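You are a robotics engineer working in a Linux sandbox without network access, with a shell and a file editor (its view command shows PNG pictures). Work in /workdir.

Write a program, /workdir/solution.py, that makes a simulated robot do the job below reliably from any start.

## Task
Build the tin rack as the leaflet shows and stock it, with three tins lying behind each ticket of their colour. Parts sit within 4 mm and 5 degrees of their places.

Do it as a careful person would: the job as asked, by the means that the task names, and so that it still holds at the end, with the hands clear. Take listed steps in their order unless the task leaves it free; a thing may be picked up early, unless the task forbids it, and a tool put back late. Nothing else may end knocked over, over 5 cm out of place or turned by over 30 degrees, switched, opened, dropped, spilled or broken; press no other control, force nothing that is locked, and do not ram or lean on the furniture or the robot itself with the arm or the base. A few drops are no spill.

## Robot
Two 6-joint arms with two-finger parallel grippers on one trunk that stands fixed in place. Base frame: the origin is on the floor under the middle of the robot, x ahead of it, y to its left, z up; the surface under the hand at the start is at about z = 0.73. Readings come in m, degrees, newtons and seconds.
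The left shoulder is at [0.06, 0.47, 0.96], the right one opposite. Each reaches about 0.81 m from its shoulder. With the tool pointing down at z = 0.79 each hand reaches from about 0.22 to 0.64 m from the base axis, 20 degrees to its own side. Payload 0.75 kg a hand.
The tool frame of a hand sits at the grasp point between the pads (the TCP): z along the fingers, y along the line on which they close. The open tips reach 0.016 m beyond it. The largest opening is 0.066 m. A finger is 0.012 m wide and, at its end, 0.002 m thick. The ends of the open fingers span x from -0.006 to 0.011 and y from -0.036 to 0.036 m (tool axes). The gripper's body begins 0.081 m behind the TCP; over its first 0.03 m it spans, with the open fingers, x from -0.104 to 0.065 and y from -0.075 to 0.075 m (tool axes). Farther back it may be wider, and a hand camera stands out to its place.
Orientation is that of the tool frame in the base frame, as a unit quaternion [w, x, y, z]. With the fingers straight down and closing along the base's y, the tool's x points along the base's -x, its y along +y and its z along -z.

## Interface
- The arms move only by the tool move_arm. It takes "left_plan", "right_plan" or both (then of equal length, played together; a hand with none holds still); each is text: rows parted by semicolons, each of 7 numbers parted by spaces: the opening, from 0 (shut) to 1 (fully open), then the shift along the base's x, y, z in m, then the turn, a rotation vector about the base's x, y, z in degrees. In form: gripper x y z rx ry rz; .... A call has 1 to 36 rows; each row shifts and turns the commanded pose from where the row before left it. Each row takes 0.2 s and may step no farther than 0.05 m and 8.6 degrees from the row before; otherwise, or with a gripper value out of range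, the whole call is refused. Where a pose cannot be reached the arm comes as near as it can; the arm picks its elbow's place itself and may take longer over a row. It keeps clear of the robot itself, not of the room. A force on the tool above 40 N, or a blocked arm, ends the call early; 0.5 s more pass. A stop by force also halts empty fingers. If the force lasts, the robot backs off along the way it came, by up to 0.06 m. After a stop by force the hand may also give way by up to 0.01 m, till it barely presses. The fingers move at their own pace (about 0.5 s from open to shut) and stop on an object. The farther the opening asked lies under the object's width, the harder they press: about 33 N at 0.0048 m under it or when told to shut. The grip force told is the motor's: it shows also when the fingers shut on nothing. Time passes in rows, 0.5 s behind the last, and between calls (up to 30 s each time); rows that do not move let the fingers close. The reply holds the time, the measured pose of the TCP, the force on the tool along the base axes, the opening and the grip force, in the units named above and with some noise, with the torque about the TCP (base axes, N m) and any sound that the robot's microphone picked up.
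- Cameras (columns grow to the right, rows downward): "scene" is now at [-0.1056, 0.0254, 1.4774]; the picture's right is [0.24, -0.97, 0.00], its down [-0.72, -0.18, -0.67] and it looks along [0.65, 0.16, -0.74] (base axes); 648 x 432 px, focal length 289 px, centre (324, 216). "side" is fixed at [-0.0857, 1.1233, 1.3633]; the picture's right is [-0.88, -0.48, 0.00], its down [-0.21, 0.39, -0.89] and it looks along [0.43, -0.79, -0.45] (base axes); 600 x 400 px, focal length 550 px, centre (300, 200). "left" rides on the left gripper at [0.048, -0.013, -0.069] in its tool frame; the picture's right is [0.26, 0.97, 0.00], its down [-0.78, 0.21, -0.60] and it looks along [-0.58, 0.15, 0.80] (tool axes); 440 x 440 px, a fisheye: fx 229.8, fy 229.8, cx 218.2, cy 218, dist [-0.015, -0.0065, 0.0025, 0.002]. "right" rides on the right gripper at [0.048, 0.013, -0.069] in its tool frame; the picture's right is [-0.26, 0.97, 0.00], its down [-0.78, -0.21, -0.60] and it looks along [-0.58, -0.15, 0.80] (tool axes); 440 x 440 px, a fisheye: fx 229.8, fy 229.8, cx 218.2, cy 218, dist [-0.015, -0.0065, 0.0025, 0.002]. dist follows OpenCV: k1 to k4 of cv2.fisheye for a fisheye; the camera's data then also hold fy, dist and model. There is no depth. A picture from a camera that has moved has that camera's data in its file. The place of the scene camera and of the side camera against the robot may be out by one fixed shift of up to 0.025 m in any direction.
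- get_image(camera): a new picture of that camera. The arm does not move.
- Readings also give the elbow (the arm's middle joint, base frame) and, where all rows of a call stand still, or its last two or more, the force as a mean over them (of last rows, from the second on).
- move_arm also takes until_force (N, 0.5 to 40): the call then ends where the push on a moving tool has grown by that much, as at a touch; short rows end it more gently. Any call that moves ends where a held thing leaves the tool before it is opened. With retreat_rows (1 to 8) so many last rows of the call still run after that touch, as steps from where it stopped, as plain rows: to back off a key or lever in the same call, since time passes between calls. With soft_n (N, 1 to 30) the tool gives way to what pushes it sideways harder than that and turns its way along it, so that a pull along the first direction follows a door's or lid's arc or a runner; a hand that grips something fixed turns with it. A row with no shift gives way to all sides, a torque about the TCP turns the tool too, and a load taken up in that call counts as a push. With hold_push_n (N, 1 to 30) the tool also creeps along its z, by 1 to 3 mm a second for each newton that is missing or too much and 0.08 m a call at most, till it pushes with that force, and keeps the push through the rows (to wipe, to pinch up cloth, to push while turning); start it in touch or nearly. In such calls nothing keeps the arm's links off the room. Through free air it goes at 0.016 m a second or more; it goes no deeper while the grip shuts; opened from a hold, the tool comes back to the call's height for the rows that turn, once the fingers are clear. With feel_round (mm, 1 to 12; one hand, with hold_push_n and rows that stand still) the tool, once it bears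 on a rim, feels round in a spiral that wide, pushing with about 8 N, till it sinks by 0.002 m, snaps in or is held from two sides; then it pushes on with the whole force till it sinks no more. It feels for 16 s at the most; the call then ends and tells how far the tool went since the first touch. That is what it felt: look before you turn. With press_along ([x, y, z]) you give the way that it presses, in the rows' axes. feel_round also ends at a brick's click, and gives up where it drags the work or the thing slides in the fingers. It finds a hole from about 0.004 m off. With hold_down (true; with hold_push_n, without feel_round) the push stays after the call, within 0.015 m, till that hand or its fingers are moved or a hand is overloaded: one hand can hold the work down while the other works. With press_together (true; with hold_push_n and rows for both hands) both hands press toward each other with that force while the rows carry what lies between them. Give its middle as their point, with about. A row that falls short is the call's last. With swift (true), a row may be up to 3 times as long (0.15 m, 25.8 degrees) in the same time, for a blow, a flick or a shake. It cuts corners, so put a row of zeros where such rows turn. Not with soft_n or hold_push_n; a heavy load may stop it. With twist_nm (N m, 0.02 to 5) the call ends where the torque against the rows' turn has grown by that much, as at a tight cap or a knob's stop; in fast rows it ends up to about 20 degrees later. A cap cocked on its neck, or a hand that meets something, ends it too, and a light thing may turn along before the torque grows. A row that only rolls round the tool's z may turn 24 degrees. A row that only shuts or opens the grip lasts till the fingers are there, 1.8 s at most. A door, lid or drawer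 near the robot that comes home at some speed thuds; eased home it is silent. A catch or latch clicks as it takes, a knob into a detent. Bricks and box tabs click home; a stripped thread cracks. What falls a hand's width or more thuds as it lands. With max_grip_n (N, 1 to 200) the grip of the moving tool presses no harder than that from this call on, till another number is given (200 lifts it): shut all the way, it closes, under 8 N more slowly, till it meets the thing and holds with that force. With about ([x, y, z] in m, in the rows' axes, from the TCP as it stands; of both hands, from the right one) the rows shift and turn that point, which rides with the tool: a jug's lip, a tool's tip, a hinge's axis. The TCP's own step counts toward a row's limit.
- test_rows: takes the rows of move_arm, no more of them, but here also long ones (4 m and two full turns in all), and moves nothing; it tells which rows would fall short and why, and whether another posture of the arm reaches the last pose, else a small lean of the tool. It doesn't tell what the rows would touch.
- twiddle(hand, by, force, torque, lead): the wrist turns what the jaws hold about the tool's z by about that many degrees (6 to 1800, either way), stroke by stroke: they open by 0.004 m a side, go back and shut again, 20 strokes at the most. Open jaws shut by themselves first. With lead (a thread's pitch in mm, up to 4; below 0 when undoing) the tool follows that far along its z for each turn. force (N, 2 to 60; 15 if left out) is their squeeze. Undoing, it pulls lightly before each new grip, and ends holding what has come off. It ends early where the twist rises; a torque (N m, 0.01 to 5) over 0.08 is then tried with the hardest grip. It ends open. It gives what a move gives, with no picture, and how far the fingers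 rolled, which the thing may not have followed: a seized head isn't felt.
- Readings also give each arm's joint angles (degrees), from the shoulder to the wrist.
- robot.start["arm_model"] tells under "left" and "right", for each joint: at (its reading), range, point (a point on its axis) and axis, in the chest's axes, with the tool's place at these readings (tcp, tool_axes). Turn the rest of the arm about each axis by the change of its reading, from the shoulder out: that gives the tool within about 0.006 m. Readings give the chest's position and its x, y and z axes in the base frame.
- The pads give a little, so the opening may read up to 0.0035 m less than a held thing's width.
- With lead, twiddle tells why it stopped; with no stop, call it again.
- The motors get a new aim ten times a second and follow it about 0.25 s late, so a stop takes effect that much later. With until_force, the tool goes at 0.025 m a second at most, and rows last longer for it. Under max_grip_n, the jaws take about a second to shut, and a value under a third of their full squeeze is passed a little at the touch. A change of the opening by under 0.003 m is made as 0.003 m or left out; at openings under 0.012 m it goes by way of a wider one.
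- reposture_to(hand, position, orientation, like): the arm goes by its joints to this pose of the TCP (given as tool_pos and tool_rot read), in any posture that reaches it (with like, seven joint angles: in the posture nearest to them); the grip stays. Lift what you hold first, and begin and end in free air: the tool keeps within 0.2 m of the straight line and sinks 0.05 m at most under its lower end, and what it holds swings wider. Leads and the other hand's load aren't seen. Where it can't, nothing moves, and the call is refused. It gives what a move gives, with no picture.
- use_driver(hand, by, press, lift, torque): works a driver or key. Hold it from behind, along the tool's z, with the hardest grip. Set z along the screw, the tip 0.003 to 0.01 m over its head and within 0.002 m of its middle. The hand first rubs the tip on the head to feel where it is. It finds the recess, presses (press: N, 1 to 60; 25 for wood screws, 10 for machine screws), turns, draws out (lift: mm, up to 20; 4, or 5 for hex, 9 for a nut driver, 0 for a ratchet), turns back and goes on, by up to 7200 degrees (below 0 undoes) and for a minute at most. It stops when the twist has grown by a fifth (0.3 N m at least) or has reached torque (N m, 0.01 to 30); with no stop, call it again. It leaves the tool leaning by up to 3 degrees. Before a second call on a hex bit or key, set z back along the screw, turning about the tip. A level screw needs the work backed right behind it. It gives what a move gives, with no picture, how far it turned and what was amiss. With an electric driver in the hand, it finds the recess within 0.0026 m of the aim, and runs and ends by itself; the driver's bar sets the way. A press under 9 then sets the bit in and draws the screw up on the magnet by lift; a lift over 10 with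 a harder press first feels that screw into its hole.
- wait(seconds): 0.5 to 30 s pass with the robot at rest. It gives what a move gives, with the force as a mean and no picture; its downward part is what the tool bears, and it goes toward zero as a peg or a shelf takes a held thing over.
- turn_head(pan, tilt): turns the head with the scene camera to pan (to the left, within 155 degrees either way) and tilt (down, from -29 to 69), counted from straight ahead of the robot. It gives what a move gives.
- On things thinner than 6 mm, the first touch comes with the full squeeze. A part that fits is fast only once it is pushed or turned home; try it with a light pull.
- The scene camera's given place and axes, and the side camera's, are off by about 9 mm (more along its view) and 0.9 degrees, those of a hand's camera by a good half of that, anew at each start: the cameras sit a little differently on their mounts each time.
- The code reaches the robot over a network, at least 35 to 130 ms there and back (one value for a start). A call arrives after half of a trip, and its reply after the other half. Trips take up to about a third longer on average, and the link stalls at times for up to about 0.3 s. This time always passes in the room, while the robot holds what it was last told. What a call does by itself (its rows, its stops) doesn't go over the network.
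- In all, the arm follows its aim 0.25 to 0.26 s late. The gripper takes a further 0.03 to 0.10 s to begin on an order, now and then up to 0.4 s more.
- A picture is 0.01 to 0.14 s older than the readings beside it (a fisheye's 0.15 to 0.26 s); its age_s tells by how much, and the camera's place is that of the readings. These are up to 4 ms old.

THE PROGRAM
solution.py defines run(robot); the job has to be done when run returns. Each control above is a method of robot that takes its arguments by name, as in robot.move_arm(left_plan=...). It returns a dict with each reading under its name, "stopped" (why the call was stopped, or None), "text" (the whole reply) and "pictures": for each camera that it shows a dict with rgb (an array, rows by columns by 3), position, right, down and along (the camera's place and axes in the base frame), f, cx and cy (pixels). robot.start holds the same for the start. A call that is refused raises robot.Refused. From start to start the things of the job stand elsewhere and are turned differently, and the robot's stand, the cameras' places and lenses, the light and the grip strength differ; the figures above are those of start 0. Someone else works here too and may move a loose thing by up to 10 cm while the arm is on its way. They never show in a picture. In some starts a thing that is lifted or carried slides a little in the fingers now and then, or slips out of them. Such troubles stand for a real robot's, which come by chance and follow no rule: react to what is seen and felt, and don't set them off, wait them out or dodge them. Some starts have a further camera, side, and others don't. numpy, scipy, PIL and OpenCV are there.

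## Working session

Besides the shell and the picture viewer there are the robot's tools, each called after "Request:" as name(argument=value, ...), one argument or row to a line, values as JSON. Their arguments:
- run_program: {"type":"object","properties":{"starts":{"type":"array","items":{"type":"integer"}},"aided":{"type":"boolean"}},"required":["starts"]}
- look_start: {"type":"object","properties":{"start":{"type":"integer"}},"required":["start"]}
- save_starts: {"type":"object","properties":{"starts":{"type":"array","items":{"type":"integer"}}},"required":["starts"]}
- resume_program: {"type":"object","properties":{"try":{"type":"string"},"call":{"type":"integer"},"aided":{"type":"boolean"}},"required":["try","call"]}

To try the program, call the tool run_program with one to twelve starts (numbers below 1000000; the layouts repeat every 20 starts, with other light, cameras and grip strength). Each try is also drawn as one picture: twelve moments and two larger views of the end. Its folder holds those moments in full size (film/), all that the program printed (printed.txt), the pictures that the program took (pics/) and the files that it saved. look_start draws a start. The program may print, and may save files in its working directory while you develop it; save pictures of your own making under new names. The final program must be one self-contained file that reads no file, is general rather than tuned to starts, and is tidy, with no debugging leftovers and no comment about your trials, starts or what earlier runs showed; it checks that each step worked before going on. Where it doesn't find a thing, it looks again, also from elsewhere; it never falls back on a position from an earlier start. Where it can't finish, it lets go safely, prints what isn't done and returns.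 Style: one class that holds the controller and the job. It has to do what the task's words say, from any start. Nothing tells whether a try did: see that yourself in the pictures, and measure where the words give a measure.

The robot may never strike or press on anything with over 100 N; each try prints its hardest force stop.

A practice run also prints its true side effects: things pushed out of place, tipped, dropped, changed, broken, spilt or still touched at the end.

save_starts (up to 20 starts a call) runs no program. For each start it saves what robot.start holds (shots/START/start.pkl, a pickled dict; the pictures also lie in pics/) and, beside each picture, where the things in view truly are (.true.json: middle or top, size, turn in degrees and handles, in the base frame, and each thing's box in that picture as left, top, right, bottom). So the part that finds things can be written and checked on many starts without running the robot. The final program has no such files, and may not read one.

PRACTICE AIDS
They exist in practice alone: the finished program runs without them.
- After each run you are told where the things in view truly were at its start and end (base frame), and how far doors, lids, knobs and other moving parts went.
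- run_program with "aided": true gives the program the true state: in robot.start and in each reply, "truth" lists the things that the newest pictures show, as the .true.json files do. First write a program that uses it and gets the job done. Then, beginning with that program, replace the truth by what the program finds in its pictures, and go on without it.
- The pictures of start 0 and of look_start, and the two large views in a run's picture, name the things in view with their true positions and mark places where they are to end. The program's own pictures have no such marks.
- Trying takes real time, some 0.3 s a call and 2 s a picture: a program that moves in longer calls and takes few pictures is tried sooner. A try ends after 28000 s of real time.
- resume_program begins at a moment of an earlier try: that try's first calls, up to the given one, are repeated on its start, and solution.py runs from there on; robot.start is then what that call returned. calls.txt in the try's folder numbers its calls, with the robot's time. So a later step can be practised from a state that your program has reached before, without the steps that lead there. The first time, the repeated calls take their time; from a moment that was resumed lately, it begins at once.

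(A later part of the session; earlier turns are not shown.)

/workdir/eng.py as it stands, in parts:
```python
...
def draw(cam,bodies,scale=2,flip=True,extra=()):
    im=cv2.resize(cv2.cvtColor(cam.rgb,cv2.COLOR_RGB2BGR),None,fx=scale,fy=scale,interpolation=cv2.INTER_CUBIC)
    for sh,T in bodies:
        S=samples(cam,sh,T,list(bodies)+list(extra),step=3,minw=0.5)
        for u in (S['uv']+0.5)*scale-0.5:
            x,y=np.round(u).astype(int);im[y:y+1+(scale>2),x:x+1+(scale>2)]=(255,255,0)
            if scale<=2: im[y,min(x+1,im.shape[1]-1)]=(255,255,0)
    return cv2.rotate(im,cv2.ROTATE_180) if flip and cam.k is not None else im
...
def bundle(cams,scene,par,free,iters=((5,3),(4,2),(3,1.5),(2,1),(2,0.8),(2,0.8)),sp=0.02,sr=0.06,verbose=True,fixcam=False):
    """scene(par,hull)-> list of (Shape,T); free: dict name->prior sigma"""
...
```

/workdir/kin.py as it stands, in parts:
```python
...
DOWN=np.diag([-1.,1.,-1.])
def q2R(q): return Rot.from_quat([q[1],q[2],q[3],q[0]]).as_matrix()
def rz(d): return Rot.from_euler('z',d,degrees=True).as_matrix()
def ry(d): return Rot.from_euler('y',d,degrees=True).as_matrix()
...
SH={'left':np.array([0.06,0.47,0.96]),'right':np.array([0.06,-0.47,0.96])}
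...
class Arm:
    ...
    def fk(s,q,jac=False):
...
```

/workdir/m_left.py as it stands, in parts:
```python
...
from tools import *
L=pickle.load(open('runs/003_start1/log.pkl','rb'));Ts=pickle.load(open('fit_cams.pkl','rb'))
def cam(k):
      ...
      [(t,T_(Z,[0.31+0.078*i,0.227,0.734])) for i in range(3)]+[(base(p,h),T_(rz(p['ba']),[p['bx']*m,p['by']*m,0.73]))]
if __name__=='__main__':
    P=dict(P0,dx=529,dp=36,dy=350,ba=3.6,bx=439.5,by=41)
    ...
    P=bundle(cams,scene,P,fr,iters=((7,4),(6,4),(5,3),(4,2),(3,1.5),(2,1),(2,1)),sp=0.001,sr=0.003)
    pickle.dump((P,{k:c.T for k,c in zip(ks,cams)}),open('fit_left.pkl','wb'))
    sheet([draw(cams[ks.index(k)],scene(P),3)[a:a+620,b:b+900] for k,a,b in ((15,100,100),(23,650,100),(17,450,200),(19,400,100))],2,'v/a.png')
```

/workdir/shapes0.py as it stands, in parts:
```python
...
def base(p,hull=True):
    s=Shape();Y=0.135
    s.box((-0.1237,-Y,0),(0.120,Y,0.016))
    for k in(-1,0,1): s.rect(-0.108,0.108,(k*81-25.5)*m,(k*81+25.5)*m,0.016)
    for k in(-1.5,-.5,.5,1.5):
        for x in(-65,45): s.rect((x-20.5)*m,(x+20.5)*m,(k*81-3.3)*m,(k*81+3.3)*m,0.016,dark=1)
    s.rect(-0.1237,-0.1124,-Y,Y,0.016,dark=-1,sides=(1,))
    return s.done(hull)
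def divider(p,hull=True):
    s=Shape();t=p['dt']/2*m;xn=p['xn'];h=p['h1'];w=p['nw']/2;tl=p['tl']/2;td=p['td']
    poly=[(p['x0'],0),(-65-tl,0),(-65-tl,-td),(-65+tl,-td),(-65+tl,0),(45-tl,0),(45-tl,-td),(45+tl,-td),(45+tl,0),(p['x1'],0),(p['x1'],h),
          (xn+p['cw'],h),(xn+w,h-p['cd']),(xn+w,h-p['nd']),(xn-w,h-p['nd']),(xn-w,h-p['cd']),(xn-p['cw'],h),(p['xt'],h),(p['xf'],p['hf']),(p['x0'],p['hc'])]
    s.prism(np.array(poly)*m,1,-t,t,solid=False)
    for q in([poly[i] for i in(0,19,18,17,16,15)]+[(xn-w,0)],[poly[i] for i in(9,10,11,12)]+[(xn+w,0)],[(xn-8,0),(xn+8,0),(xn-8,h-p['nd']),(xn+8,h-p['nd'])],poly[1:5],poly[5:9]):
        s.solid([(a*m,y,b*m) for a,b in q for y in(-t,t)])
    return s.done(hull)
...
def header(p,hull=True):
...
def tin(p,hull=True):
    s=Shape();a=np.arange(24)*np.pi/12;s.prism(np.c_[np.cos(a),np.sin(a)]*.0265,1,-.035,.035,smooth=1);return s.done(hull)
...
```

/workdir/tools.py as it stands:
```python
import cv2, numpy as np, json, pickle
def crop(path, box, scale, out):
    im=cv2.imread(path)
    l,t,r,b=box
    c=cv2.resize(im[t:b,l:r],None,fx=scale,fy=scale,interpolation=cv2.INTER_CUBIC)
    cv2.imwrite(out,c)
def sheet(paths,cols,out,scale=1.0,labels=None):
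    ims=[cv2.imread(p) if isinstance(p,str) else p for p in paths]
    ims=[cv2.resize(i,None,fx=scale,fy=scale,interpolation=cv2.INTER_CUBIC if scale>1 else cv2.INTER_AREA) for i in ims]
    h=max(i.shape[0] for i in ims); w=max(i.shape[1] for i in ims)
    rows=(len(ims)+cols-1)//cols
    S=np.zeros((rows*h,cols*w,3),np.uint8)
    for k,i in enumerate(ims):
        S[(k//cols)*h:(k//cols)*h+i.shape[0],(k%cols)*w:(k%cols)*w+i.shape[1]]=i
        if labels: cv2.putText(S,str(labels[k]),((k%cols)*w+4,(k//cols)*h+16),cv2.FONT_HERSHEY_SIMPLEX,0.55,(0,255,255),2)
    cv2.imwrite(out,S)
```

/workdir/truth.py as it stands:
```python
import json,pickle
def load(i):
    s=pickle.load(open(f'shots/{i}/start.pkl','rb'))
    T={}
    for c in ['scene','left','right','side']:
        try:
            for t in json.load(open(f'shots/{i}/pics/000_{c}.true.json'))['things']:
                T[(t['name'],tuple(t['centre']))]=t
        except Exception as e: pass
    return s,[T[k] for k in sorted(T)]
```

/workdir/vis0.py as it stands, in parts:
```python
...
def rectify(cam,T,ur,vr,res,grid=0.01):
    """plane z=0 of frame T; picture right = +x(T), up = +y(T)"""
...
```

View /workdir/v/a.png

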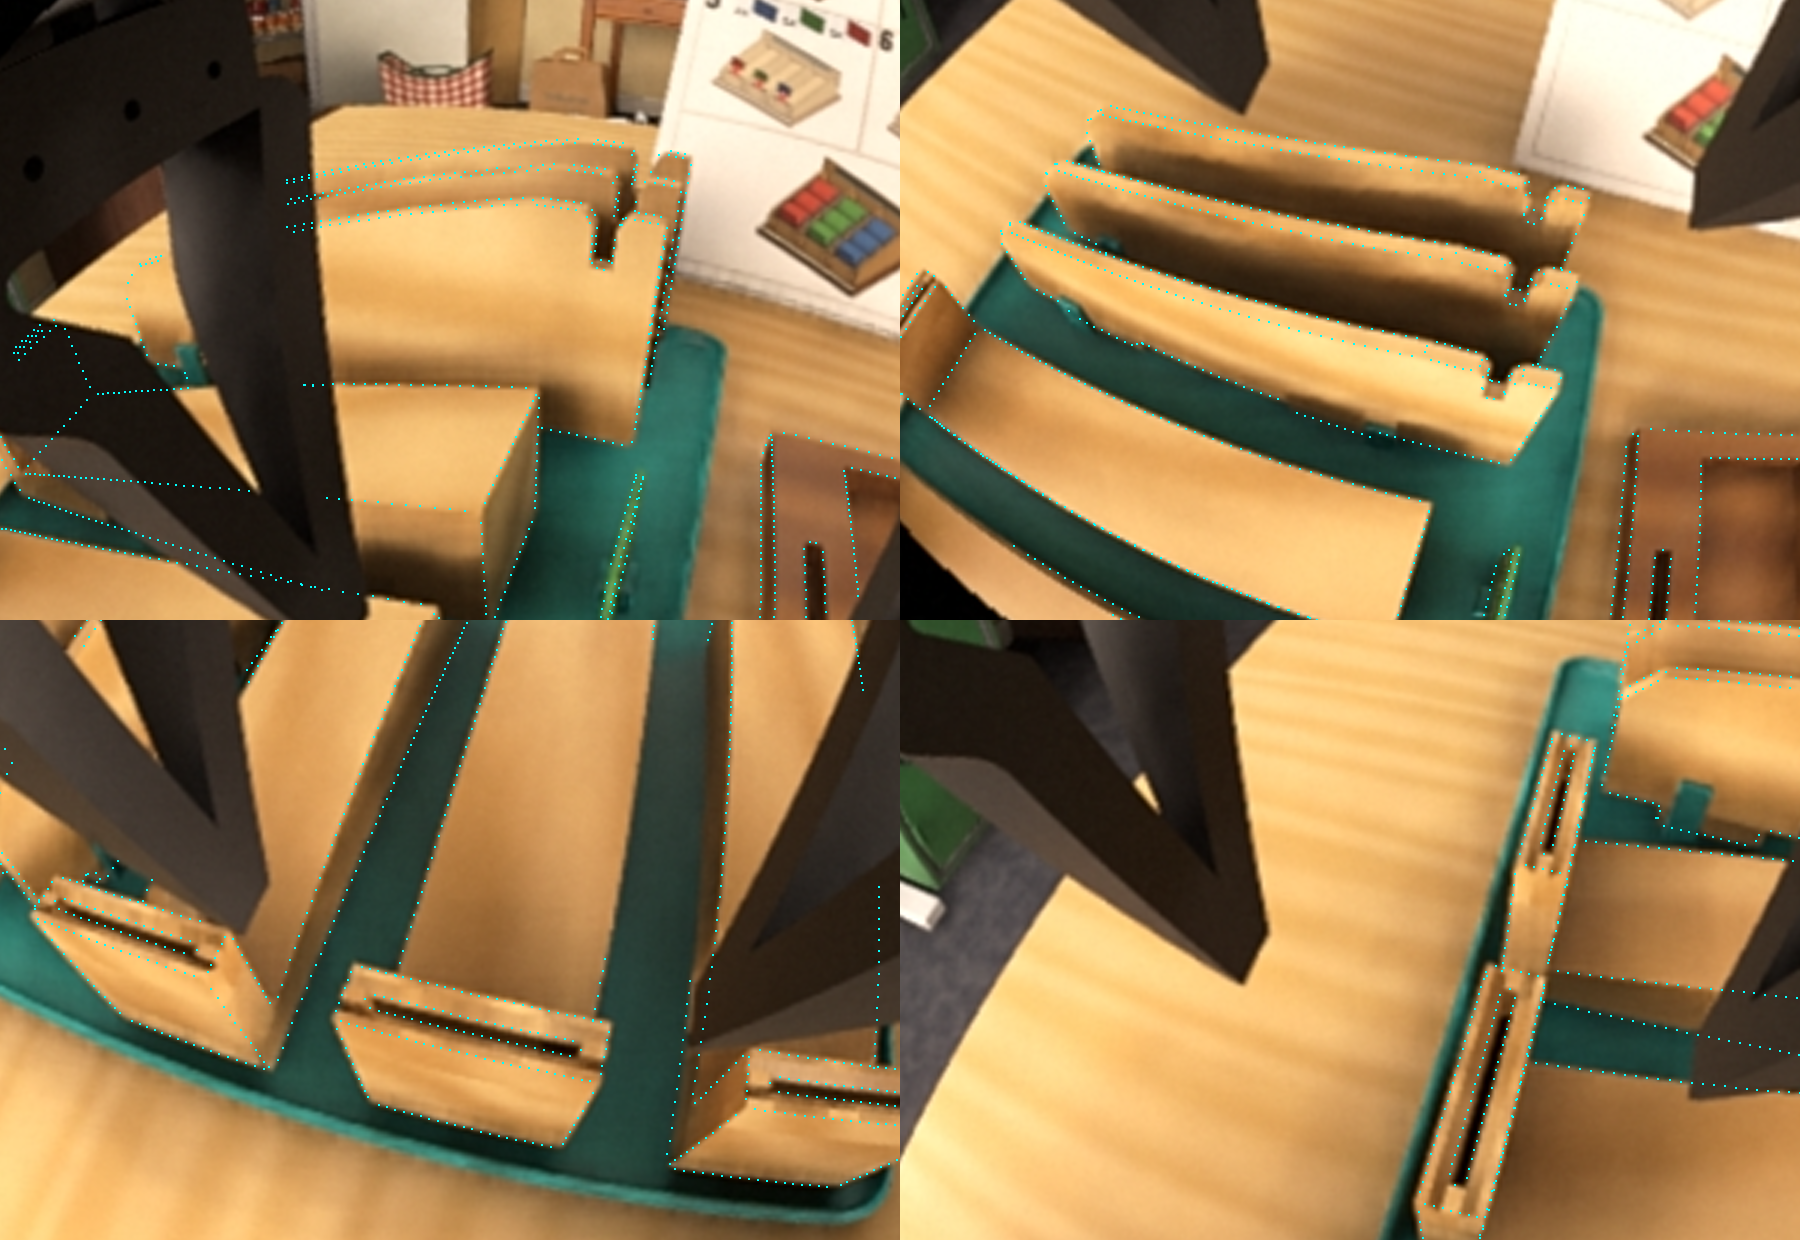

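```bash
cd /workdir; cat > m_right.py <<'EOF'
from shapes0 import *
from tools import *
import truth
L=pickle.load(open('runs/003_start1/log.pkl','rb'));Ts=pickle.load(open('fit_cams.pkl','rb'));PL,TL=pickle.load(open('fit_left.pkl','rb'))
def cam(k):
    c=Cam(L[k]['pic']);c.T=TL.get(k,Ts[k]).copy();return c
def scene(p,h=True):
    H=T_(rz(p['ta']),[p['tx']*m,p['ty']*m,0.734]);t=tin(p,h)
    return [(header(p,h),H@T_(p=[p['hx']*m,p['hy']*m,0])),(divider(p,h),H@T_(rz(-90),[p['ex']*m,p['ey']*m,0.010])),(base(p,h),T_(rz(p['ba']),[p['bx']*m,p['by']*m,0.73]))]+\
       [(t,H@T_(p=[i*0.084,j*0.09,0.027])) for i in(-1,0,1) for j in(-1,0,1)]
if __name__=='__main__':
    P=dict(PL,ta=-2.3,tx=386.4,ty=-292,hx=146,hy=0,ex=196,ey=4)
    ks=[28,29,32,33,34,35,36,37,38,39]
    cams=[cam(k) for k in ks]
    P=bundle(cams,scene,P,{k:4 for k in 'hx hy ex ey hh l0 l1 ll'.split()},iters=((12,8),(9,6),(8,5),(6,4),(5,3),(4,2)),sp=0.001,sr=0.003)
    fr={k:4 for k in 'ta tx ty hx hy ex ey hh l0 l1 ll ht hl hnw hcw hcd hnd'.split()}
    P=bundle(cams,scene,P,fr,iters=((7,4),(6,4),(5,3),(4,2),(3,1.5),(2,1),(2,1)),sp=0.001,sr=0.003)
    pickle.dump((P,{k:c.T for k,c in zip(ks,cams)}),open('fit_right.pkl','wb'))
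    ims=[draw(cams[ks.index(k)],scene(P),3)[a:a+620,b:b+900] for k,a,b in ((34,550,100),(36,420,150))]
    ims+=[rectify(cam(19),T_(rz(-90),[0.388,0.367+0.1015,0.734+0.054]),(-0.02,0.02),(-0.11,-0.045),0.0001,0.005),
     rectify(cam(17),T_(rz(180),[0.388,0.367+0.1015,0.734+0.054]),(-0.035,0.035),(-0.015,0.015),0.0001,0.005)]
    sheet(ims,2,'v/a.png')
EOF
time python3 m_right.py
```

```text
[(723, 0.95), (703, 0.82), (746, 0.7), (724, 0.71), (771, 0.63), (664, 0.68), (596, 0.58), (419, 0.77), (528, 0.72), (384, 0.54)]
hx=152.65(0.07), hy=0.19(0.09), ex=200.63(0.11), ey=5.12(0.12), hh=55.81(0.10), l0=35.71(0.09), l1=53.00(0.08), ll=199.64(0.35)
[(721, 0.95), (714, 0.84), (746, 0.79), (727, 0.78), (776, 0.7), (668, 0.74), (597, 0.66), (415, 0.8), (522, 0.74), (381, 0.7)]
ta=-2.35(0.04), tx=385.71(0.17), ty=-291.34(0.13), hx=152.66(0.09), hy=0.20(0.10), ex=200.71(0.12), ey=5.14(0.14), hh=56.95(0.11), l0=35.77(0.09), l1=53.04(0.08), ll=199.19(0.36), ht=6.70(0.09), hl=267.34(0.29), hnw=6.65(0.27), hcw=5.52(0.30), hcd=6.29(0.85), hnd=17.40(0.26)
real	0m7.954s
user	0m7.923s
sys	0m0.200s
```

View /workdir/v/a.png

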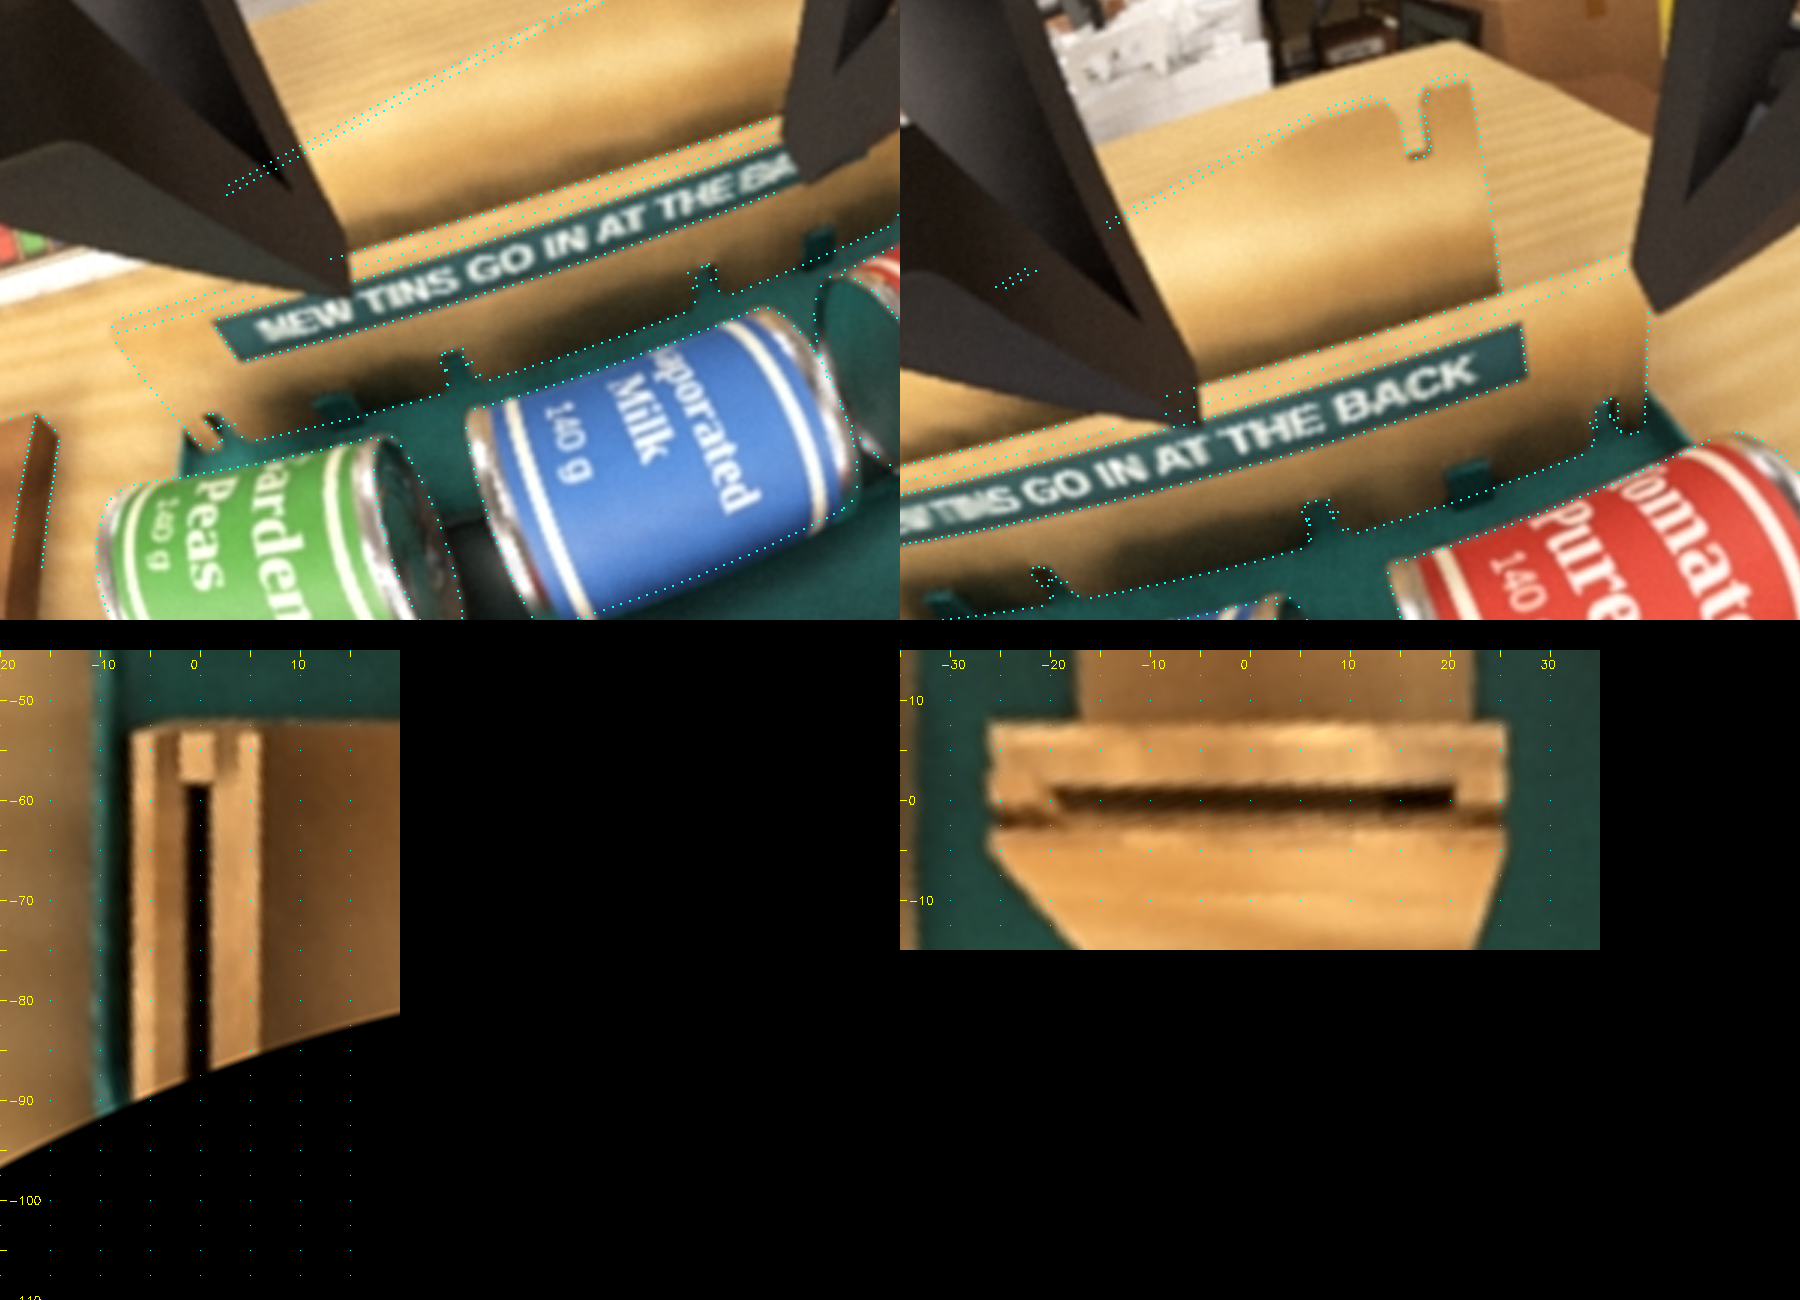

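```bash
cd /workdir
cat kin.py > solution.py; cat >> solution.py <<'EOF'
import pickle
def run(robot):
    st={'last':robot.start};log=[]
    A={h:Arm(robot.start['arm_model'][h],np.array(robot.start['chest position'])) for h in('left','right')}
    def q_(h): return np.array(st['last'][h+'_joint angles'])[[0,1,3,4,5,6]]
    cmd={h:(np.array(robot.start[h+'_tool_pos']),q2R(robot.start[h+'_tool_rot'])) for h in A};G={'left':1.,'right':1.}
    def go(tg,tag,hold=0,nmin=1):
        D={h:(np.array(tg[h][0])-cmd[h][0],Rot.from_matrix(tg[h][1]@cmd[h][1].T).as_rotvec(degrees=True)) for h in tg}
        n=int(max(nmin,*[np.ceil(max(np.linalg.norm(d)/0.04,np.linalg.norm(w)/8)) for d,w in D.values()]))
        kw={h+'_plan':';'.join(' '.join('%.7f'%v for v in r) for r in [[G[h],*(d/n),*(w/n)]]*n+[[G[h],0,0,0,0,0,0]]*hold) for h,(d,w) in D.items()}
        st['last']=robot.move_arm(**kw)
        for h in tg: cmd[h]=(np.array(tg[h][0],float),tg[h][1])
        log.append(dict(tag=tag,cmd=dict(cmd),state={k:v for k,v in st['last'].items() if k!='pictures'}))
    def snap(c,tag):
        log.append(dict(tag=tag,cam=c,pic=robot.get_image(camera=c)['pictures'][c],state={k:v for k,v in st['last'].items() if k!='pictures'}))
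    R=ry(-25)@DOWN
    go({'left':([0.42,0.14,0.90],R),'right':([0.42,-0.14,0.90],R)},'pos',hold=1)
    q0={h:A[h].fk(q_(h)) and q_(h) for h in A}
    seq=list(np.arange(0,2.6,0.5))+[2.6,2.7,2.8,2.85,2.9]+list(np.arange(2.6,-1.1,-0.3))+[-1.0,-1.0,1.5,-1.0,0.5,-1.0]
    for s in seq: go({h:A[h].fk(q0[h]+s*np.array([-1,-1,1,1,1,1])) for h in A},'joint',hold=0 if s not in(-1.0,) else 2)
    for s in (0,0.01,0.02,0.02,0.015,0.01,0.005,0,-0.005,-0.01):
        go({'left':([0.42,0.14,0.90+s],R),'right':([0.42,-0.14,0.90+s],R)},'z')
    if robot.start['head pan, tilt'][0]==6.7:
        # one hand looks at the other
        go({'left':([0.40,0.06,0.93],DOWN),'right':([0.36,-0.20,1.0],DOWN)},'pos')
        go({'right':([0.40,-0.10,1.0],rz(90)@ry(-45)@DOWN)},'pos',hold=1);snap('right','hand')
        go({'left':([0.40,0.06,0.93],rz(-45)@DOWN)},'pos',hold=1);snap('right','hand')
        go({'left':([0.40,0.08,0.93],rz(-90)@DOWN)},'pos',hold=1);snap('right','hand')
        G['left']=0.0
        go({'left':([0.40,0.08,0.93],rz(-90)@DOWN)},'pos',hold=3);snap('right','hand');snap('left','fing')
        for g in(0.2,0.4,0.6):
            G['left']=g;go({'left':([0.40,0.08,0.93],rz(-90)@DOWN)},'pos',hold=2);snap('left','fing')
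    pickle.dump(log,open('log.pkl','wb'))
EOF
```

```text
(no output)
```

Request:
run_program(
  starts=[1,2,3,5],
)

```text
start 1: the program ran to its end; ended at 54 s after 57 calls; force stops 0; side effects: none; picture: runs/004_start1/film.png
truly, at the start (base frame, m): tin rack base middle [0.437, 0.041, 0.738], turned -86.0 degrees; ramp middle [0.31, 0.367, 0.763], turned 180.0 degrees; tomato ticket middle [0.388, 0.227, 0.752], turned 0.0 degrees; small tomato puree tin middle [0.386, -0.292, 0.761], turned -92.0 degrees; small tomato puree tin middle [0.306, -0.199, 0.761], turned -92.0 degrees; small tomato puree tin middle [0.467, -0.385, 0.761], turned -92.0 degrees; ramp middle [0.388, 0.367, 0.763], turned 180.0 degrees; peas ticket middle [0.466, 0.227, 0.752], turned 0.0 degrees; small garden pea tin middle [0.299, -0.379, 0.761], turned -92.0 degrees; small garden pea tin middle [0.474, -0.205, 0.761], turned -92.0 degrees; small garden pea tin middle [0.39, -0.202, 0.761], turned -92.0 degrees; ramp middle [0.466, 0.367, 0.763], turned 180.0 degrees; milk ticket middle [0.31, 0.227, 0.752], turned 0.0 degrees; small milk tin middle [0.47, -0.295, 0.761], turned -92.0 degrees; small milk tin middle [0.383, -0.382, 0.761], turned -92.0 degrees; small milk tin middle [0.302, -0.289, 0.761], turned -92.0 degrees
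truly, at the end (base frame, m): tin rack base middle [0.437, 0.041, 0.738], turned -86.0 degrees; ramp middle [0.31, 0.367, 0.763], turned 180.0 degrees; tomato ticket middle [0.388, 0.227, 0.752], turned 0.0 degrees; small tomato puree tin middle [0.386, -0.292, 0.761], turned -92.0 degrees; small tomato puree tin middle [0.306, -0.199, 0.761], turned -92.0 degrees; small tomato puree tin middle [0.467, -0.385, 0.761], turned -92.0 degrees; ramp middle [0.388, 0.367, 0.763], turned 180.0 degrees; peas ticket middle [0.466, 0.227, 0.752], turned 0.0 degrees; small garden pea tin middle [0.299, -0.379, 0.761], turned -92.0 degrees; small garden pea tin middle [0.474, -0.205, 0.761], turned -92.0 degrees; small garden pea tin middle [0.39, -0.202, 0.761], turned -92.0 degrees; ramp middle [0.466, 0.367, 0.763], turned 180.0 degrees; milk ticket middle [0.31, 0.227, 0.752], turned 0.0 degrees; small milk tin middle [0.47, -0.295, 0.761], turned -92.0 degrees; small milk tin middle [0.383, -0.382, 0.761], turned -92.0 degrees; small milk tin middle [0.302, -0.289, 0.761], turned -92.0 degrees

start 2: the program ran to its end; ended at 35 s after 41 calls; force stops 0; side effects: none; picture: runs/004_start2/film.png
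truly, at the start (base frame, m): tin rack base middle [0.544, 0.149, 0.738], turned -90.0 degrees; ramp middle [0.36, 0.467, 0.763], turned 180.0 degrees; tomato ticket middle [0.438, 0.327, 0.752], turned 0.0 degrees; small tomato puree tin middle [0.438, -0.16, 0.761], turned -92.0 degrees; small tomato puree tin middle [0.358, -0.067, 0.761], turned -92.0 degrees; small tomato puree tin middle [0.519, -0.254, 0.761], turned -92.0 degrees; ramp middle [0.438, 0.467, 0.763], turned 180.0 degrees; peas ticket middle [0.516, 0.327, 0.752], turned 0.0 degrees; small garden pea tin middle [0.351, -0.247, 0.761], turned -92.0 degrees; small garden pea tin middle [0.526, -0.074, 0.761], turned -92.0 degrees; small garden pea tin middle [0.442, -0.07, 0.761], turned -92.0 degrees; ramp middle [0.516, 0.467, 0.763], turned 180.0 degrees; milk ticket middle [0.36, 0.327, 0.752], turned 0.0 degrees; small milk tin middle [0.522, -0.164, 0.761], turned -92.0 degrees; small milk tin middle [0.435, -0.25, 0.761], turned -92.0 degrees; small milk tin middle [0.354, -0.157, 0.761], turned -92.0 degrees
truly, at the end (base frame, m): tin rack base middle [0.544, 0.149, 0.738], turned -90.0 degrees; ramp middle [0.36, 0.467, 0.763], turned 180.0 degrees; tomato ticket middle [0.438, 0.327, 0.752], turned 0.0 degrees; small tomato puree tin middle [0.438, -0.16, 0.761], turned -92.0 degrees; small tomato puree tin middle [0.358, -0.067, 0.761], turned -92.0 degrees; small tomato puree tin middle [0.519, -0.254, 0.761], turned -92.0 degrees; ramp middle [0.438, 0.467, 0.763], turned 180.0 degrees; peas ticket middle [0.516, 0.327, 0.752], turned 0.0 degrees; small garden pea tin middle [0.351, -0.247, 0.761], turned -92.0 degrees; small garden pea tin middle [0.526, -0.074, 0.761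], turned -92.0 degrees; small garden pea tin middle [0.442, -0.07, 0.761], turned -92.0 degrees; ramp middle [0.516, 0.467, 0.763], turned 180.0 degrees; milk ticket middle [0.36, 0.327, 0.752], turned 0.0 degrees; small milk tin middle [0.522, -0.164, 0.761], turned -92.0 degrees; small milk tin middle [0.435, -0.25, 0.761], turned -92.0 degrees; small milk tin middle [0.354, -0.157, 0.761], turned -92.0 degrees

start 3: the program ran to its end; ended at 34 s after 41 calls; force stops 0; side effects: none; picture: runs/004_start3/film.png
truly, at the start (base frame, m): tin rack base middle [0.482, 0.048, 0.738], turned -92.0 degrees; ramp middle [0.31, 0.367, 0.763], turned 180.0 degrees; tomato ticket middle [0.388, 0.227, 0.752], turned 0.0 degrees; small tomato puree tin middle [0.385, -0.261, 0.761], turned -90.0 degrees; small tomato puree tin middle [0.302, -0.171, 0.761], turned -90.0 degrees; small tomato puree tin middle [0.468, -0.352, 0.761], turned -90.0 degrees; ramp middle [0.388, 0.367, 0.763], turned 180.0 degrees; peas ticket middle [0.466, 0.227, 0.752], turned 0.0 degrees; small garden pea tin middle [0.3, -0.351, 0.761], turned -90.0 degrees; small garden pea tin middle [0.47, -0.172, 0.761], turned -90.0 degrees; small garden pea tin middle [0.386, -0.171, 0.761], turned -90.0 degrees; ramp middle [0.466, 0.367, 0.763], turned 180.0 degrees; milk ticket middle [0.31, 0.227, 0.752], turned 0.0 degrees; small milk tin middle [0.469, -0.262, 0.761], turned -90.0 degrees; small milk tin middle [0.384, -0.351, 0.761], turned -90.0 degrees; small milk tin middle [0.301, -0.261, 0.761], turned -90.0 degrees
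truly, at the end (base frame, m): tin rack base middle [0.482, 0.048, 0.738], turned -92.0 degrees; ramp middle [0.31, 0.367, 0.763], turned 180.0 degrees; tomato ticket middle [0.388, 0.227, 0.752], turned 0.0 degrees; small tomato puree tin middle [0.385, -0.261, 0.761], turned -90.0 degrees; small tomato puree tin middle [0.302, -0.171, 0.761], turned -90.0 degrees; small tomato puree tin middle [0.468, -0.352, 0.761], turned -90.0 degrees; ramp middle [0.388, 0.367, 0.763], turned 180.0 degrees; peas ticket middle [0.466, 0.227, 0.752], turned 0.0 degrees; small garden pea tin middle [0.3, -0.351, 0.761], turned -90.0 degrees; small garden pea tin middle [0.47, -0.172, 0.761], turned -90.0 degrees; small garden pea tin middle [0.386, -0.171, 0.761], turned -90.0 degrees; ramp middle [0.466, 0.367, 0.763], turned 180.0 degrees; milk ticket middle [0.31, 0.227, 0.752], turned 0.0 degrees; small milk tin middle [0.469, -0.262, 0.761], turned -90.0 degrees; small milk tin middle [0.384, -0.351, 0.761], turned -90.0 degrees; small milk tin middle [0.301, -0.261, 0.761], turned -90.0 degrees

start 5: the program ran to its end; ended at 35 s after 41 calls; force stops 0; side effects: none; picture: runs/004_start5/film.png
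truly, at the start (base frame, m): tin rack base middle [0.452, 0.027, 0.738], turned -96.0 degrees; ramp middle [0.31, 0.367, 0.763], turned 180.0 degrees; tomato ticket middle [0.388, 0.227, 0.752], turned 0.0 degrees; small tomato puree tin middle [0.387, -0.289, 0.761], turned -93.0 degrees; small tomato puree tin middle [0.308, -0.195, 0.761], turned -93.0 degrees; small tomato puree tin middle [0.467, -0.383, 0.761], turned -93.0 degrees; ramp middle [0.388, 0.367, 0.763], turned 180.0 degrees; peas ticket middle [0.466, 0.227, 0.752], turned 0.0 degrees; small garden pea tin middle [0.299, -0.375, 0.761], turned -93.0 degrees; small garden pea tin middle [0.475, -0.203, 0.761], turned -93.0 degrees; small garden pea tin middle [0.392, -0.199, 0.761], turned -93.0 degrees; ramp middle [0.466, 0.367, 0.763], turned 180.0 degrees; milk ticket middle [0.31, 0.227, 0.752], turned 0.0 degrees; small milk tin middle [0.471, -0.293, 0.761], turned -93.0 degrees; small milk tin middle [0.383, -0.379, 0.761], turned -93.0 degrees; small milk tin middle [0.303, -0.285, 0.761], turned -93.0 degrees
truly, at the end (base frame, m): tin rack base middle [0.452, 0.027, 0.738], turned -96.0 degrees; ramp middle [0.31, 0.367, 0.763], turned 180.0 degrees; tomato ticket middle [0.388, 0.227, 0.752], turned 0.0 degrees; small tomato puree tin middle [0.387, -0.289, 0.761], turned -93.0 degrees; small tomato puree tin middle [0.308, -0.195, 0.761], turned -93.0 degrees; small tomato puree tin middle [0.467, -0.383, 0.761], turned -93.0 degrees; ramp middle [0.388, 0.367, 0.763], turned 180.0 degrees; peas ticket middle [0.466, 0.227, 0.752], turned 0.0 degrees; small garden pea tin middle [0.299, -0.375, 0.761], turned -93.0 degrees; small garden pea tin middle [0.475, -0.203, 0.761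], turned -93.0 degrees; small garden pea tin middle [0.392, -0.199, 0.761], turned -93.0 degrees; ramp middle [0.466, 0.367, 0.763], turned 180.0 degrees; milk ticket middle [0.31, 0.227, 0.752], turned 0.0 degrees; small milk tin middle [0.471, -0.293, 0.761], turned -93.0 degrees; small milk tin middle [0.383, -0.379, 0.761], turned -93.0 degrees; small milk tin middle [0.303, -0.285, 0.761], turned -93.0 degrees
```

```bash
cd /workdir; ls -l --time-style=full-iso runs/*/log.pkl; cat > a_fric.py <<'EOF'
from kin import *
import pickle,sys,glob
np.set_printoptions(linewidth=200,suppress=True)
def ik(A,p,R,q):
    q=q.copy()
    for i in range(8):
        p1,R1,J,_,_=A.fk(q,True);e=np.r_[p-p1,Rot.from_matrix(R@R1.T).as_rotvec()];q+=np.degrees(np.linalg.solve(J,e))
    return q,J
if __name__=='__main__':
  d=sys.argv[1];h=sys.argv[2];L=pickle.load(open(d+'/log.pkl','rb'));s=pickle.load(open('shots/%s/start.pkl'%d.split('start')[1],'rb'))
  A=Arm(s['arm_model'][h],np.array(s['chest position']))
  for l in L:
    if 'cmd' not in l or l['tag']=='pos': continue
    st=l['state'];q=np.array(st[h+'_joint angles'])[[0,1,3,4,5,6]]
    qm,J=ik(A,np.array(st[h+'_tool_pos']),q2R(st[h+'_tool_rot']),q);qc,_=ik(A,*l['cmd'][h],q)
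    tau=J.T@np.r_[st[h+'_contact_force'],st[h+'_ft_torque']]
    print(l['tag'],st['t'],'%.2f'%qc[1],(qc-qm).round(2),(qm-q).round(2),tau.round(2))
EOF
python3 a_fric.py runs/004_start1 left
```

```text
-rw-r--r-- 1 agent agent 15332640 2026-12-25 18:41:49.421359471 +0000 runs/002_start0/log.pkl
-rw-r--r-- 1 agent agent 24862407 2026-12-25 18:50:09.213337026 +0000 runs/003_start1/log.pkl
-rw-r--r-- 1 agent agent  4767094 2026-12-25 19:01:35.813306192 +0000 runs/004_start1/log.pkl
-rw-r--r-- 1 agent agent    96840 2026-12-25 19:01:11.285836947 +0000 runs/004_start2/log.pkl
-rw-r--r-- 1 agent agent    96933 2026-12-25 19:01:06.753074108 +0000 runs/004_start3/log.pkl
-rw-r--r-- 1 agent agent    97051 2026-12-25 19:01:11.526113633 +0000 runs/004_start5/log.pkl
joint 2.6 20.60 [-0.03  0.1  -0.09 -0.23  0.16  0.21] [ 0.03 -0.1   0.09 -0.07 -0.06  0.19] [ 0.42 -0.69 -1.61 -0.1  -0.74  0.05]
joint 3.3 20.10 [-0.37 -0.43 -0.31 -0.02  0.55  0.82] [-0.03  0.03  0.01  0.12 -0.05 -0.12] [ 0.67  0.16 -2.19 -0.23 -1.57 -0.1 ]
joint 4.1 19.60 [-0.4  -0.29 -0.5   0.28  0.41  0.61] [ 0.   -0.01 -0.   -0.08  0.09  0.09] [ 1.09 -0.02 -2.46 -0.17 -1.7  -0.13]
joint 4.9 19.10 [-0.31 -0.19 -0.66  0.14  0.9   0.55] [ 0.01 -0.01 -0.04 -0.04  0.1   0.05] [ 0.97  0.29 -1.95 -0.14 -1.5  -0.13]
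joint 5.7 18.60 [-0.33 -0.19 -0.57  0.28  0.75  0.59] [ 0.03 -0.01  0.07 -0.08 -0.05  0.01] [ 0.37  0.22 -2.2  -0.36 -1.55 -0.13]
joint 6.5 18.10 [-0.36 -0.19 -0.55  0.16  0.63  0.51] [-0.04 -0.01  0.05  0.04 -0.03 -0.01] [ 0.48  0.33 -2.18 -0.35 -1.58 -0.17]
joint 7.2 18.00 [-0.45 -0.06 -0.6   0.33  0.5   0.28] [-0.05 -0.04  0.1  -0.03  0.    0.02] [ 0.7   0.22 -2.15 -0.21 -1.58 -0.12]
joint 8.0 17.90 [-0.53 -0.11 -0.7   0.49  0.72  0.21] [ 0.03 -0.09  0.2  -0.09 -0.12  0.19] [ 0.71  0.22 -2.15 -0.16 -1.48 -0.07]
joint 8.8 17.80 [-0.36 -0.22 -0.51 -0.11  0.21  0.41] [ 0.06 -0.08  0.11  0.01 -0.01  0.09] [ 0.46  0.94 -0.49  0.08 -0.74  0.01]
joint 9.6 17.75 [-0.39 -0.27 -0.46 -0.06  0.26  0.48] [ 0.04  0.02  0.01 -0.09 -0.01  0.07] [ 0.85  0.42 -1.74  0.   -1.4  -0.  ]
joint 10.4 17.70 [-0.27 -0.2  -0.5  -0.1   0.41  0.5 ] [-0.03 -0.1   0.1  -0.   -0.11  0.1 ] [ 0.88  0.36 -1.69  0.03 -1.38  0.  ]
joint 11.1 18.00 [ 0.05  0.08 -0.69 -0.37 -0.05  0.37] [-0.05 -0.08 -0.01  0.07  0.05 -0.07] [0.27 0.64 0.46 0.27 0.07 0.08]
joint 11.9 18.30 [ 0.34  0.31 -0.86 -0.53 -0.15  0.29] [-0.04 -0.01 -0.04  0.03  0.05 -0.09] [-0.33  1.39  2.16  0.36  0.99  0.12]
joint 12.7 18.60 [ 0.33  0.71 -1.27  0.03  0.31 -0.13] [ 0.07 -0.01  0.07 -0.03 -0.11  0.03] [-0.24  0.81  1.34  0.22  0.63  0.06]
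joint 13.6 18.90 [ 0.41  0.98 -1.41 -0.11  0.4  -0.1 ] [-0.01  0.02  0.01  0.01  0.1  -0.1 ] [-0.63  0.55  2.    0.23  1.15  0.11]
joint 14.5 19.20 [ 0.55  0.98 -1.13 -0.36  0.16  0.39] [ 0.05  0.02  0.03 -0.04  0.04  0.01] [-0.89  0.16  2.31  0.12  1.58  0.09]
joint 15.4 19.50 [ 0.33  1.07 -1.29 -0.07  0.11  0.1 ] [-0.03 -0.07  0.09 -0.03 -0.01 -0.  ] [-0.49  0.65  2.67  0.42  1.58  0.13]
joint 16.2 19.80 [ 0.4   1.17 -1.45 -0.    0.92 -0.16] [-0.    0.03  0.05  0.   -0.12  0.06] [-0.2  -0.4   0.92  0.14  0.81  0.06]
joint 17.0 20.10 [ 0.45  0.97 -1.24 -0.21  0.47  0.08] [-0.05 -0.07  0.04  0.01  0.03 -0.08] [-0.22  0.56  2.27  0.39  1.2   0.13]
joint 17.8 20.40 [ 0.54  1.01 -1.22 -0.55  0.14  0.2 ] [-0.04 -0.01 -0.08  0.05  0.16 -0.  ] [-0.54  0.35  2.19  0.24  1.4   0.11]
joint 18.6 20.70 [ 0.48  0.98 -1.3  -0.19  0.32 -0.14] [ 0.02 -0.08  0.1  -0.01 -0.12  0.04] [-0.76  0.13  2.37  0.27  1.55  0.13]
joint 19.4 21.00 [ 0.21  0.93 -1.2   0.1   0.1  -0.07] [-0.01  0.07 -0.   -0.1   0.1   0.17] [-0.43 -0.11  1.71  0.11  1.25 -0.  ]
joint 20.1 21.30 [ 0.51  1.15 -1.56 -0.2   0.52 -0.06] [-0.01 -0.05  0.16 -0.   -0.22 -0.04] [-0.35  0.61  2.77  0.37  1.63  0.05]
joint 21.1 21.60 [ 0.56  0.98 -1.31 -0.44  0.32  0.41] [ 0.04 -0.08  0.21 -0.06 -0.22  0.09] [-0.87  0.48  2.47  0.22  1.58  0.11]
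joint 22.3 21.60 [ 0.54  0.95 -1.24 -0.45  0.27  0.4 ] [-0.04 -0.05  0.14 -0.05 -0.07  0.1 ] [-0.48 -0.03  1.81  0.19  1.27  0.06]
joint 23.5 21.60 [ 0.53  0.92 -1.17 -0.46  0.23  0.42] [-0.03 -0.02  0.07 -0.04 -0.03  0.08] [-0.42  0.66  2.45  0.37  1.43  0.13]
joint 24.3 19.10 [-0.11 -0.33 -0.3   0.07  0.7   0.98] [-0.09 -0.07  0.1   0.03 -0.1   0.02] [ 0.22  0.3  -2.07 -0.37 -1.51 -0.14]
joint 25.4 21.60 [ 0.41  0.79 -0.88 -0.47  0.5   0.62] [-0.01  0.01 -0.02 -0.03  0.   -0.02] [-0.29  0.27  1.15  0.16  0.75  0.05]
joint 26.2 20.10 [-0.28 -0.29 -0.54  0.22  0.88  0.69] [-0.02 -0.11  0.14  0.08 -0.08  0.01] [ 0.77  0.23 -2.53 -0.26 -1.8  -0.11]
joint 27.4 21.60 [ 0.48  0.93 -1.07 -0.36  0.17  0.34] [ 0.02 -0.03 -0.03 -0.04  0.13  0.06] [-0.74  0.44  2.37  0.19  1.46  0.07]
z 28.2 21.03 [-0.1   0.37 -0.39 -0.07  0.81  0.83] [-0.07 -0.04  0.08  0.05 -0.03 -0.01] [ 1.   -0.03 -1.41 -0.08 -1.04 -0.14]
z 29.0 20.19 [-0.09 -0.43 -1.19  0.05  0.87  0.02] [ 0.02  0.02  0.09  0.02 -0.02 -0.01] [ 0.78  1.75  0.88  0.41 -0.17  0.03]
z 29.8 19.40 [-0.11 -0.38 -1.48  0.16  0.95 -0.23] [ 0.04 -0.02  0.12 -0.14 -0.1   0.16] [ 0.48  1.94  1.14  0.4  -0.06  0.07]
z 30.6 19.40 [-0.08 -0.32 -1.4   0.11  0.83 -0.13] [ 0.01  0.02  0.14 -0.09 -0.08  0.16] [ 0.4   1.88  1.14  0.4  -0.04  0.09]
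z 31.3 19.79 [-0.06  0.07 -0.86 -0.32  0.48  0.48] [-0.02  0.02  0.04  0.07 -0.08 -0.01] [ 0.4   0.95  0.17  0.19 -0.21  0.02]
z 32.1 20.19 [-0.06  0.51 -0.55 -0.25  0.6   0.77] [-0.01 -0.02  0.15  0.02 -0.15 -0.07] [-0.02 -0.49 -1.43 -0.23 -0.65 -0.04]
z 32.9 20.61 [-0.03  0.91 -0.46 -0.22  0.59  0.76] [-0.04 -0.01  0.05  0.   -0.08 -0.1 ] [ 0.34 -1.13 -1.4  -0.17 -0.45 -0.07]
z 33.7 21.03 [-0.09  1.12 -0.39 -0.2   0.48  0.76] [ 0.02  0.01  0.07 -0.01 -0.    0.05] [-0.07 -0.95 -0.76 -0.18 -0.06 -0.06]
z 34.6 21.47 [-0.06  1.11 -0.79 -0.05  0.86  0.55] [-0.01 -0.15  0.24 -0.08 -0.21  0.03] [ 0.22 -1.59 -1.28 -0.19 -0.21 -0.07]
z 35.4 21.92 [-0.09  1.12 -0.65 -0.11  0.74  0.73] [ 0.02 -0.1   0.16 -0.03 -0.12  0.02] [ 0.09 -1.52 -1.3  -0.26 -0.22 -0.08]
```

```bash
cd /workdir
python3 -c "
from eng import *
from tools import *
np.set_printoptions(linewidth=200,suppress=True)
L=pickle.load(open('runs/004_start1/log.pkl','rb'))
for l in L[1:30]:
    st=l['state'];print(' | '.join(str(((np.array(st[h+'_tool_pos'])-l['cmd'][h][0])*1000).round(1))+' q1 %.2f'%np.degrees(np.arctan2(abs(st[h+'_elbow'][1]-SH[h][1]),st[h+'_elbow'][0]-.06))+' %.1f'%st[h+'_joint angles'][0] for h in('left','right')))
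P=[l for l in L if 'pic' in l]
sheet([cv2.rotate(cv2.cvtColor(l['pic']['rgb'],cv2.COLOR_RGB2BGR),cv2.ROTATE_180) for l in P],4,'v/a.png')
"
```

```text
[-0.7 -0.6  0.2] q1 50.51 50.5 | [-2.2 -2.  -4.8] q1 50.12 50.2
[-2.8 -2.4 -5. ] q1 50.36 50.4 | [-2.5 -1.2 -5.5] q1 49.70 49.8
[-3.1 -1.1 -4.6] q1 49.84 49.9 | [-1.9  0.5 -5.5] q1 49.20 49.4
[-2.6 -1.6 -4.5] q1 49.41 49.3 | [-2.9 -0.  -5.6] q1 48.94 48.9
[-2.3 -1.5 -4. ] q1 48.68 48.8 | [-2.7  0.2 -5.4] q1 48.50 48.4
[-2.7 -1.5 -4. ] q1 48.44 48.4 | [-2.   0.2 -5.5] q1 47.98 47.9
[-3.2 -1.3 -3.2] q1 48.24 48.4 | [-2.2  0.1 -5.3] q1 47.81 47.8
[-3.3 -1.8 -3.9] q1 48.24 48.3 | [-1.7  0.2 -5.1] q1 47.49 47.5
[-3.8 -0.7 -4.5] q1 47.96 48.0 | [-2.2 -0.4 -6. ] q1 47.49 47.5
[-3.7 -1.1 -4.5] q1 47.96 48.0 | [-2.2  0.  -6.1] q1 47.49 47.5
[-3.  -0.8 -4.2] q1 47.96 47.9 | [-3.8 -1.  -6.5] q1 47.49 47.5
[-3.2  2.8 -3.5] q1 47.96 47.9 | [-3.3 -2.8 -5.6] q1 47.49 47.5
[-2.7  5.2 -2.7] q1 47.96 47.9 | [-2.8 -5.  -4.6] q1 47.78 47.7
[-2.   5.9 -1. ] q1 47.96 48.1 | [-2.5 -5.3 -2.6] q1 47.78 47.9
[-2.   6.4  0.4] q1 48.50 48.4 | [-2.6 -5.3 -0.5] q1 48.36 48.2
[-1.1  6.5  1.5] q1 48.49 48.5 | [-3.  -5.3  0.2] q1 48.59 48.6
[-2.2  6.3  1.6] q1 49.00 49.1 | [-2.5 -5.3  0.3] q1 48.82 48.8
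[-1.   4.9  2.2] q1 49.20 49.3 | [-2.8 -6.2 -0.9] q1 49.02 49.0
[-1.1  5.6  1.2] q1 49.74 49.6 | [-2.2 -5.3 -1. ] q1 49.53 49.4
[-1.6  6.7  1.2] q1 49.71 49.8 | [-2.6 -5.5 -0.4] q1 49.53 49.6
[-1.2  6.6  0.9] q1 50.22 50.1 | [-2.4 -6.2 -0.9] q1 50.03 49.9
[-2.   5.5  1.3] q1 50.59 50.7 | [-1.8 -6.4 -0. ] q1 49.93 50.1
[-1.4  7.1  1.1] q1 50.86 50.7 | [-2.1 -5.7 -0.4] q1 50.38 50.5
[-1.1  6.9  0.7] q1 51.01 50.9 | [-1.6 -4.5  0.1] q1 50.92 50.9
[-1.1  6.6  0.8] q1 51.01 51.0 | [-1.9 -4.2 -0.1] q1 50.92 50.9
[-1.   6.4  0.9] q1 51.04 51.0 | [-1.9 -4.   0. ] q1 50.92 50.9
[-0.7 -1.2 -3.9] q1 49.13 49.2 | [-0.2 -0.8 -6.2] q1 48.71 48.5
[-0.5  3.6  1.7] q1 50.98 51.1 | [-3.8 -6.1 -2. ] q1 50.89 51.0
[-2.  -1.7 -4.7] q1 50.29 50.3 | [-1.1 -0.1 -6.4] q1 49.63 49.6
```

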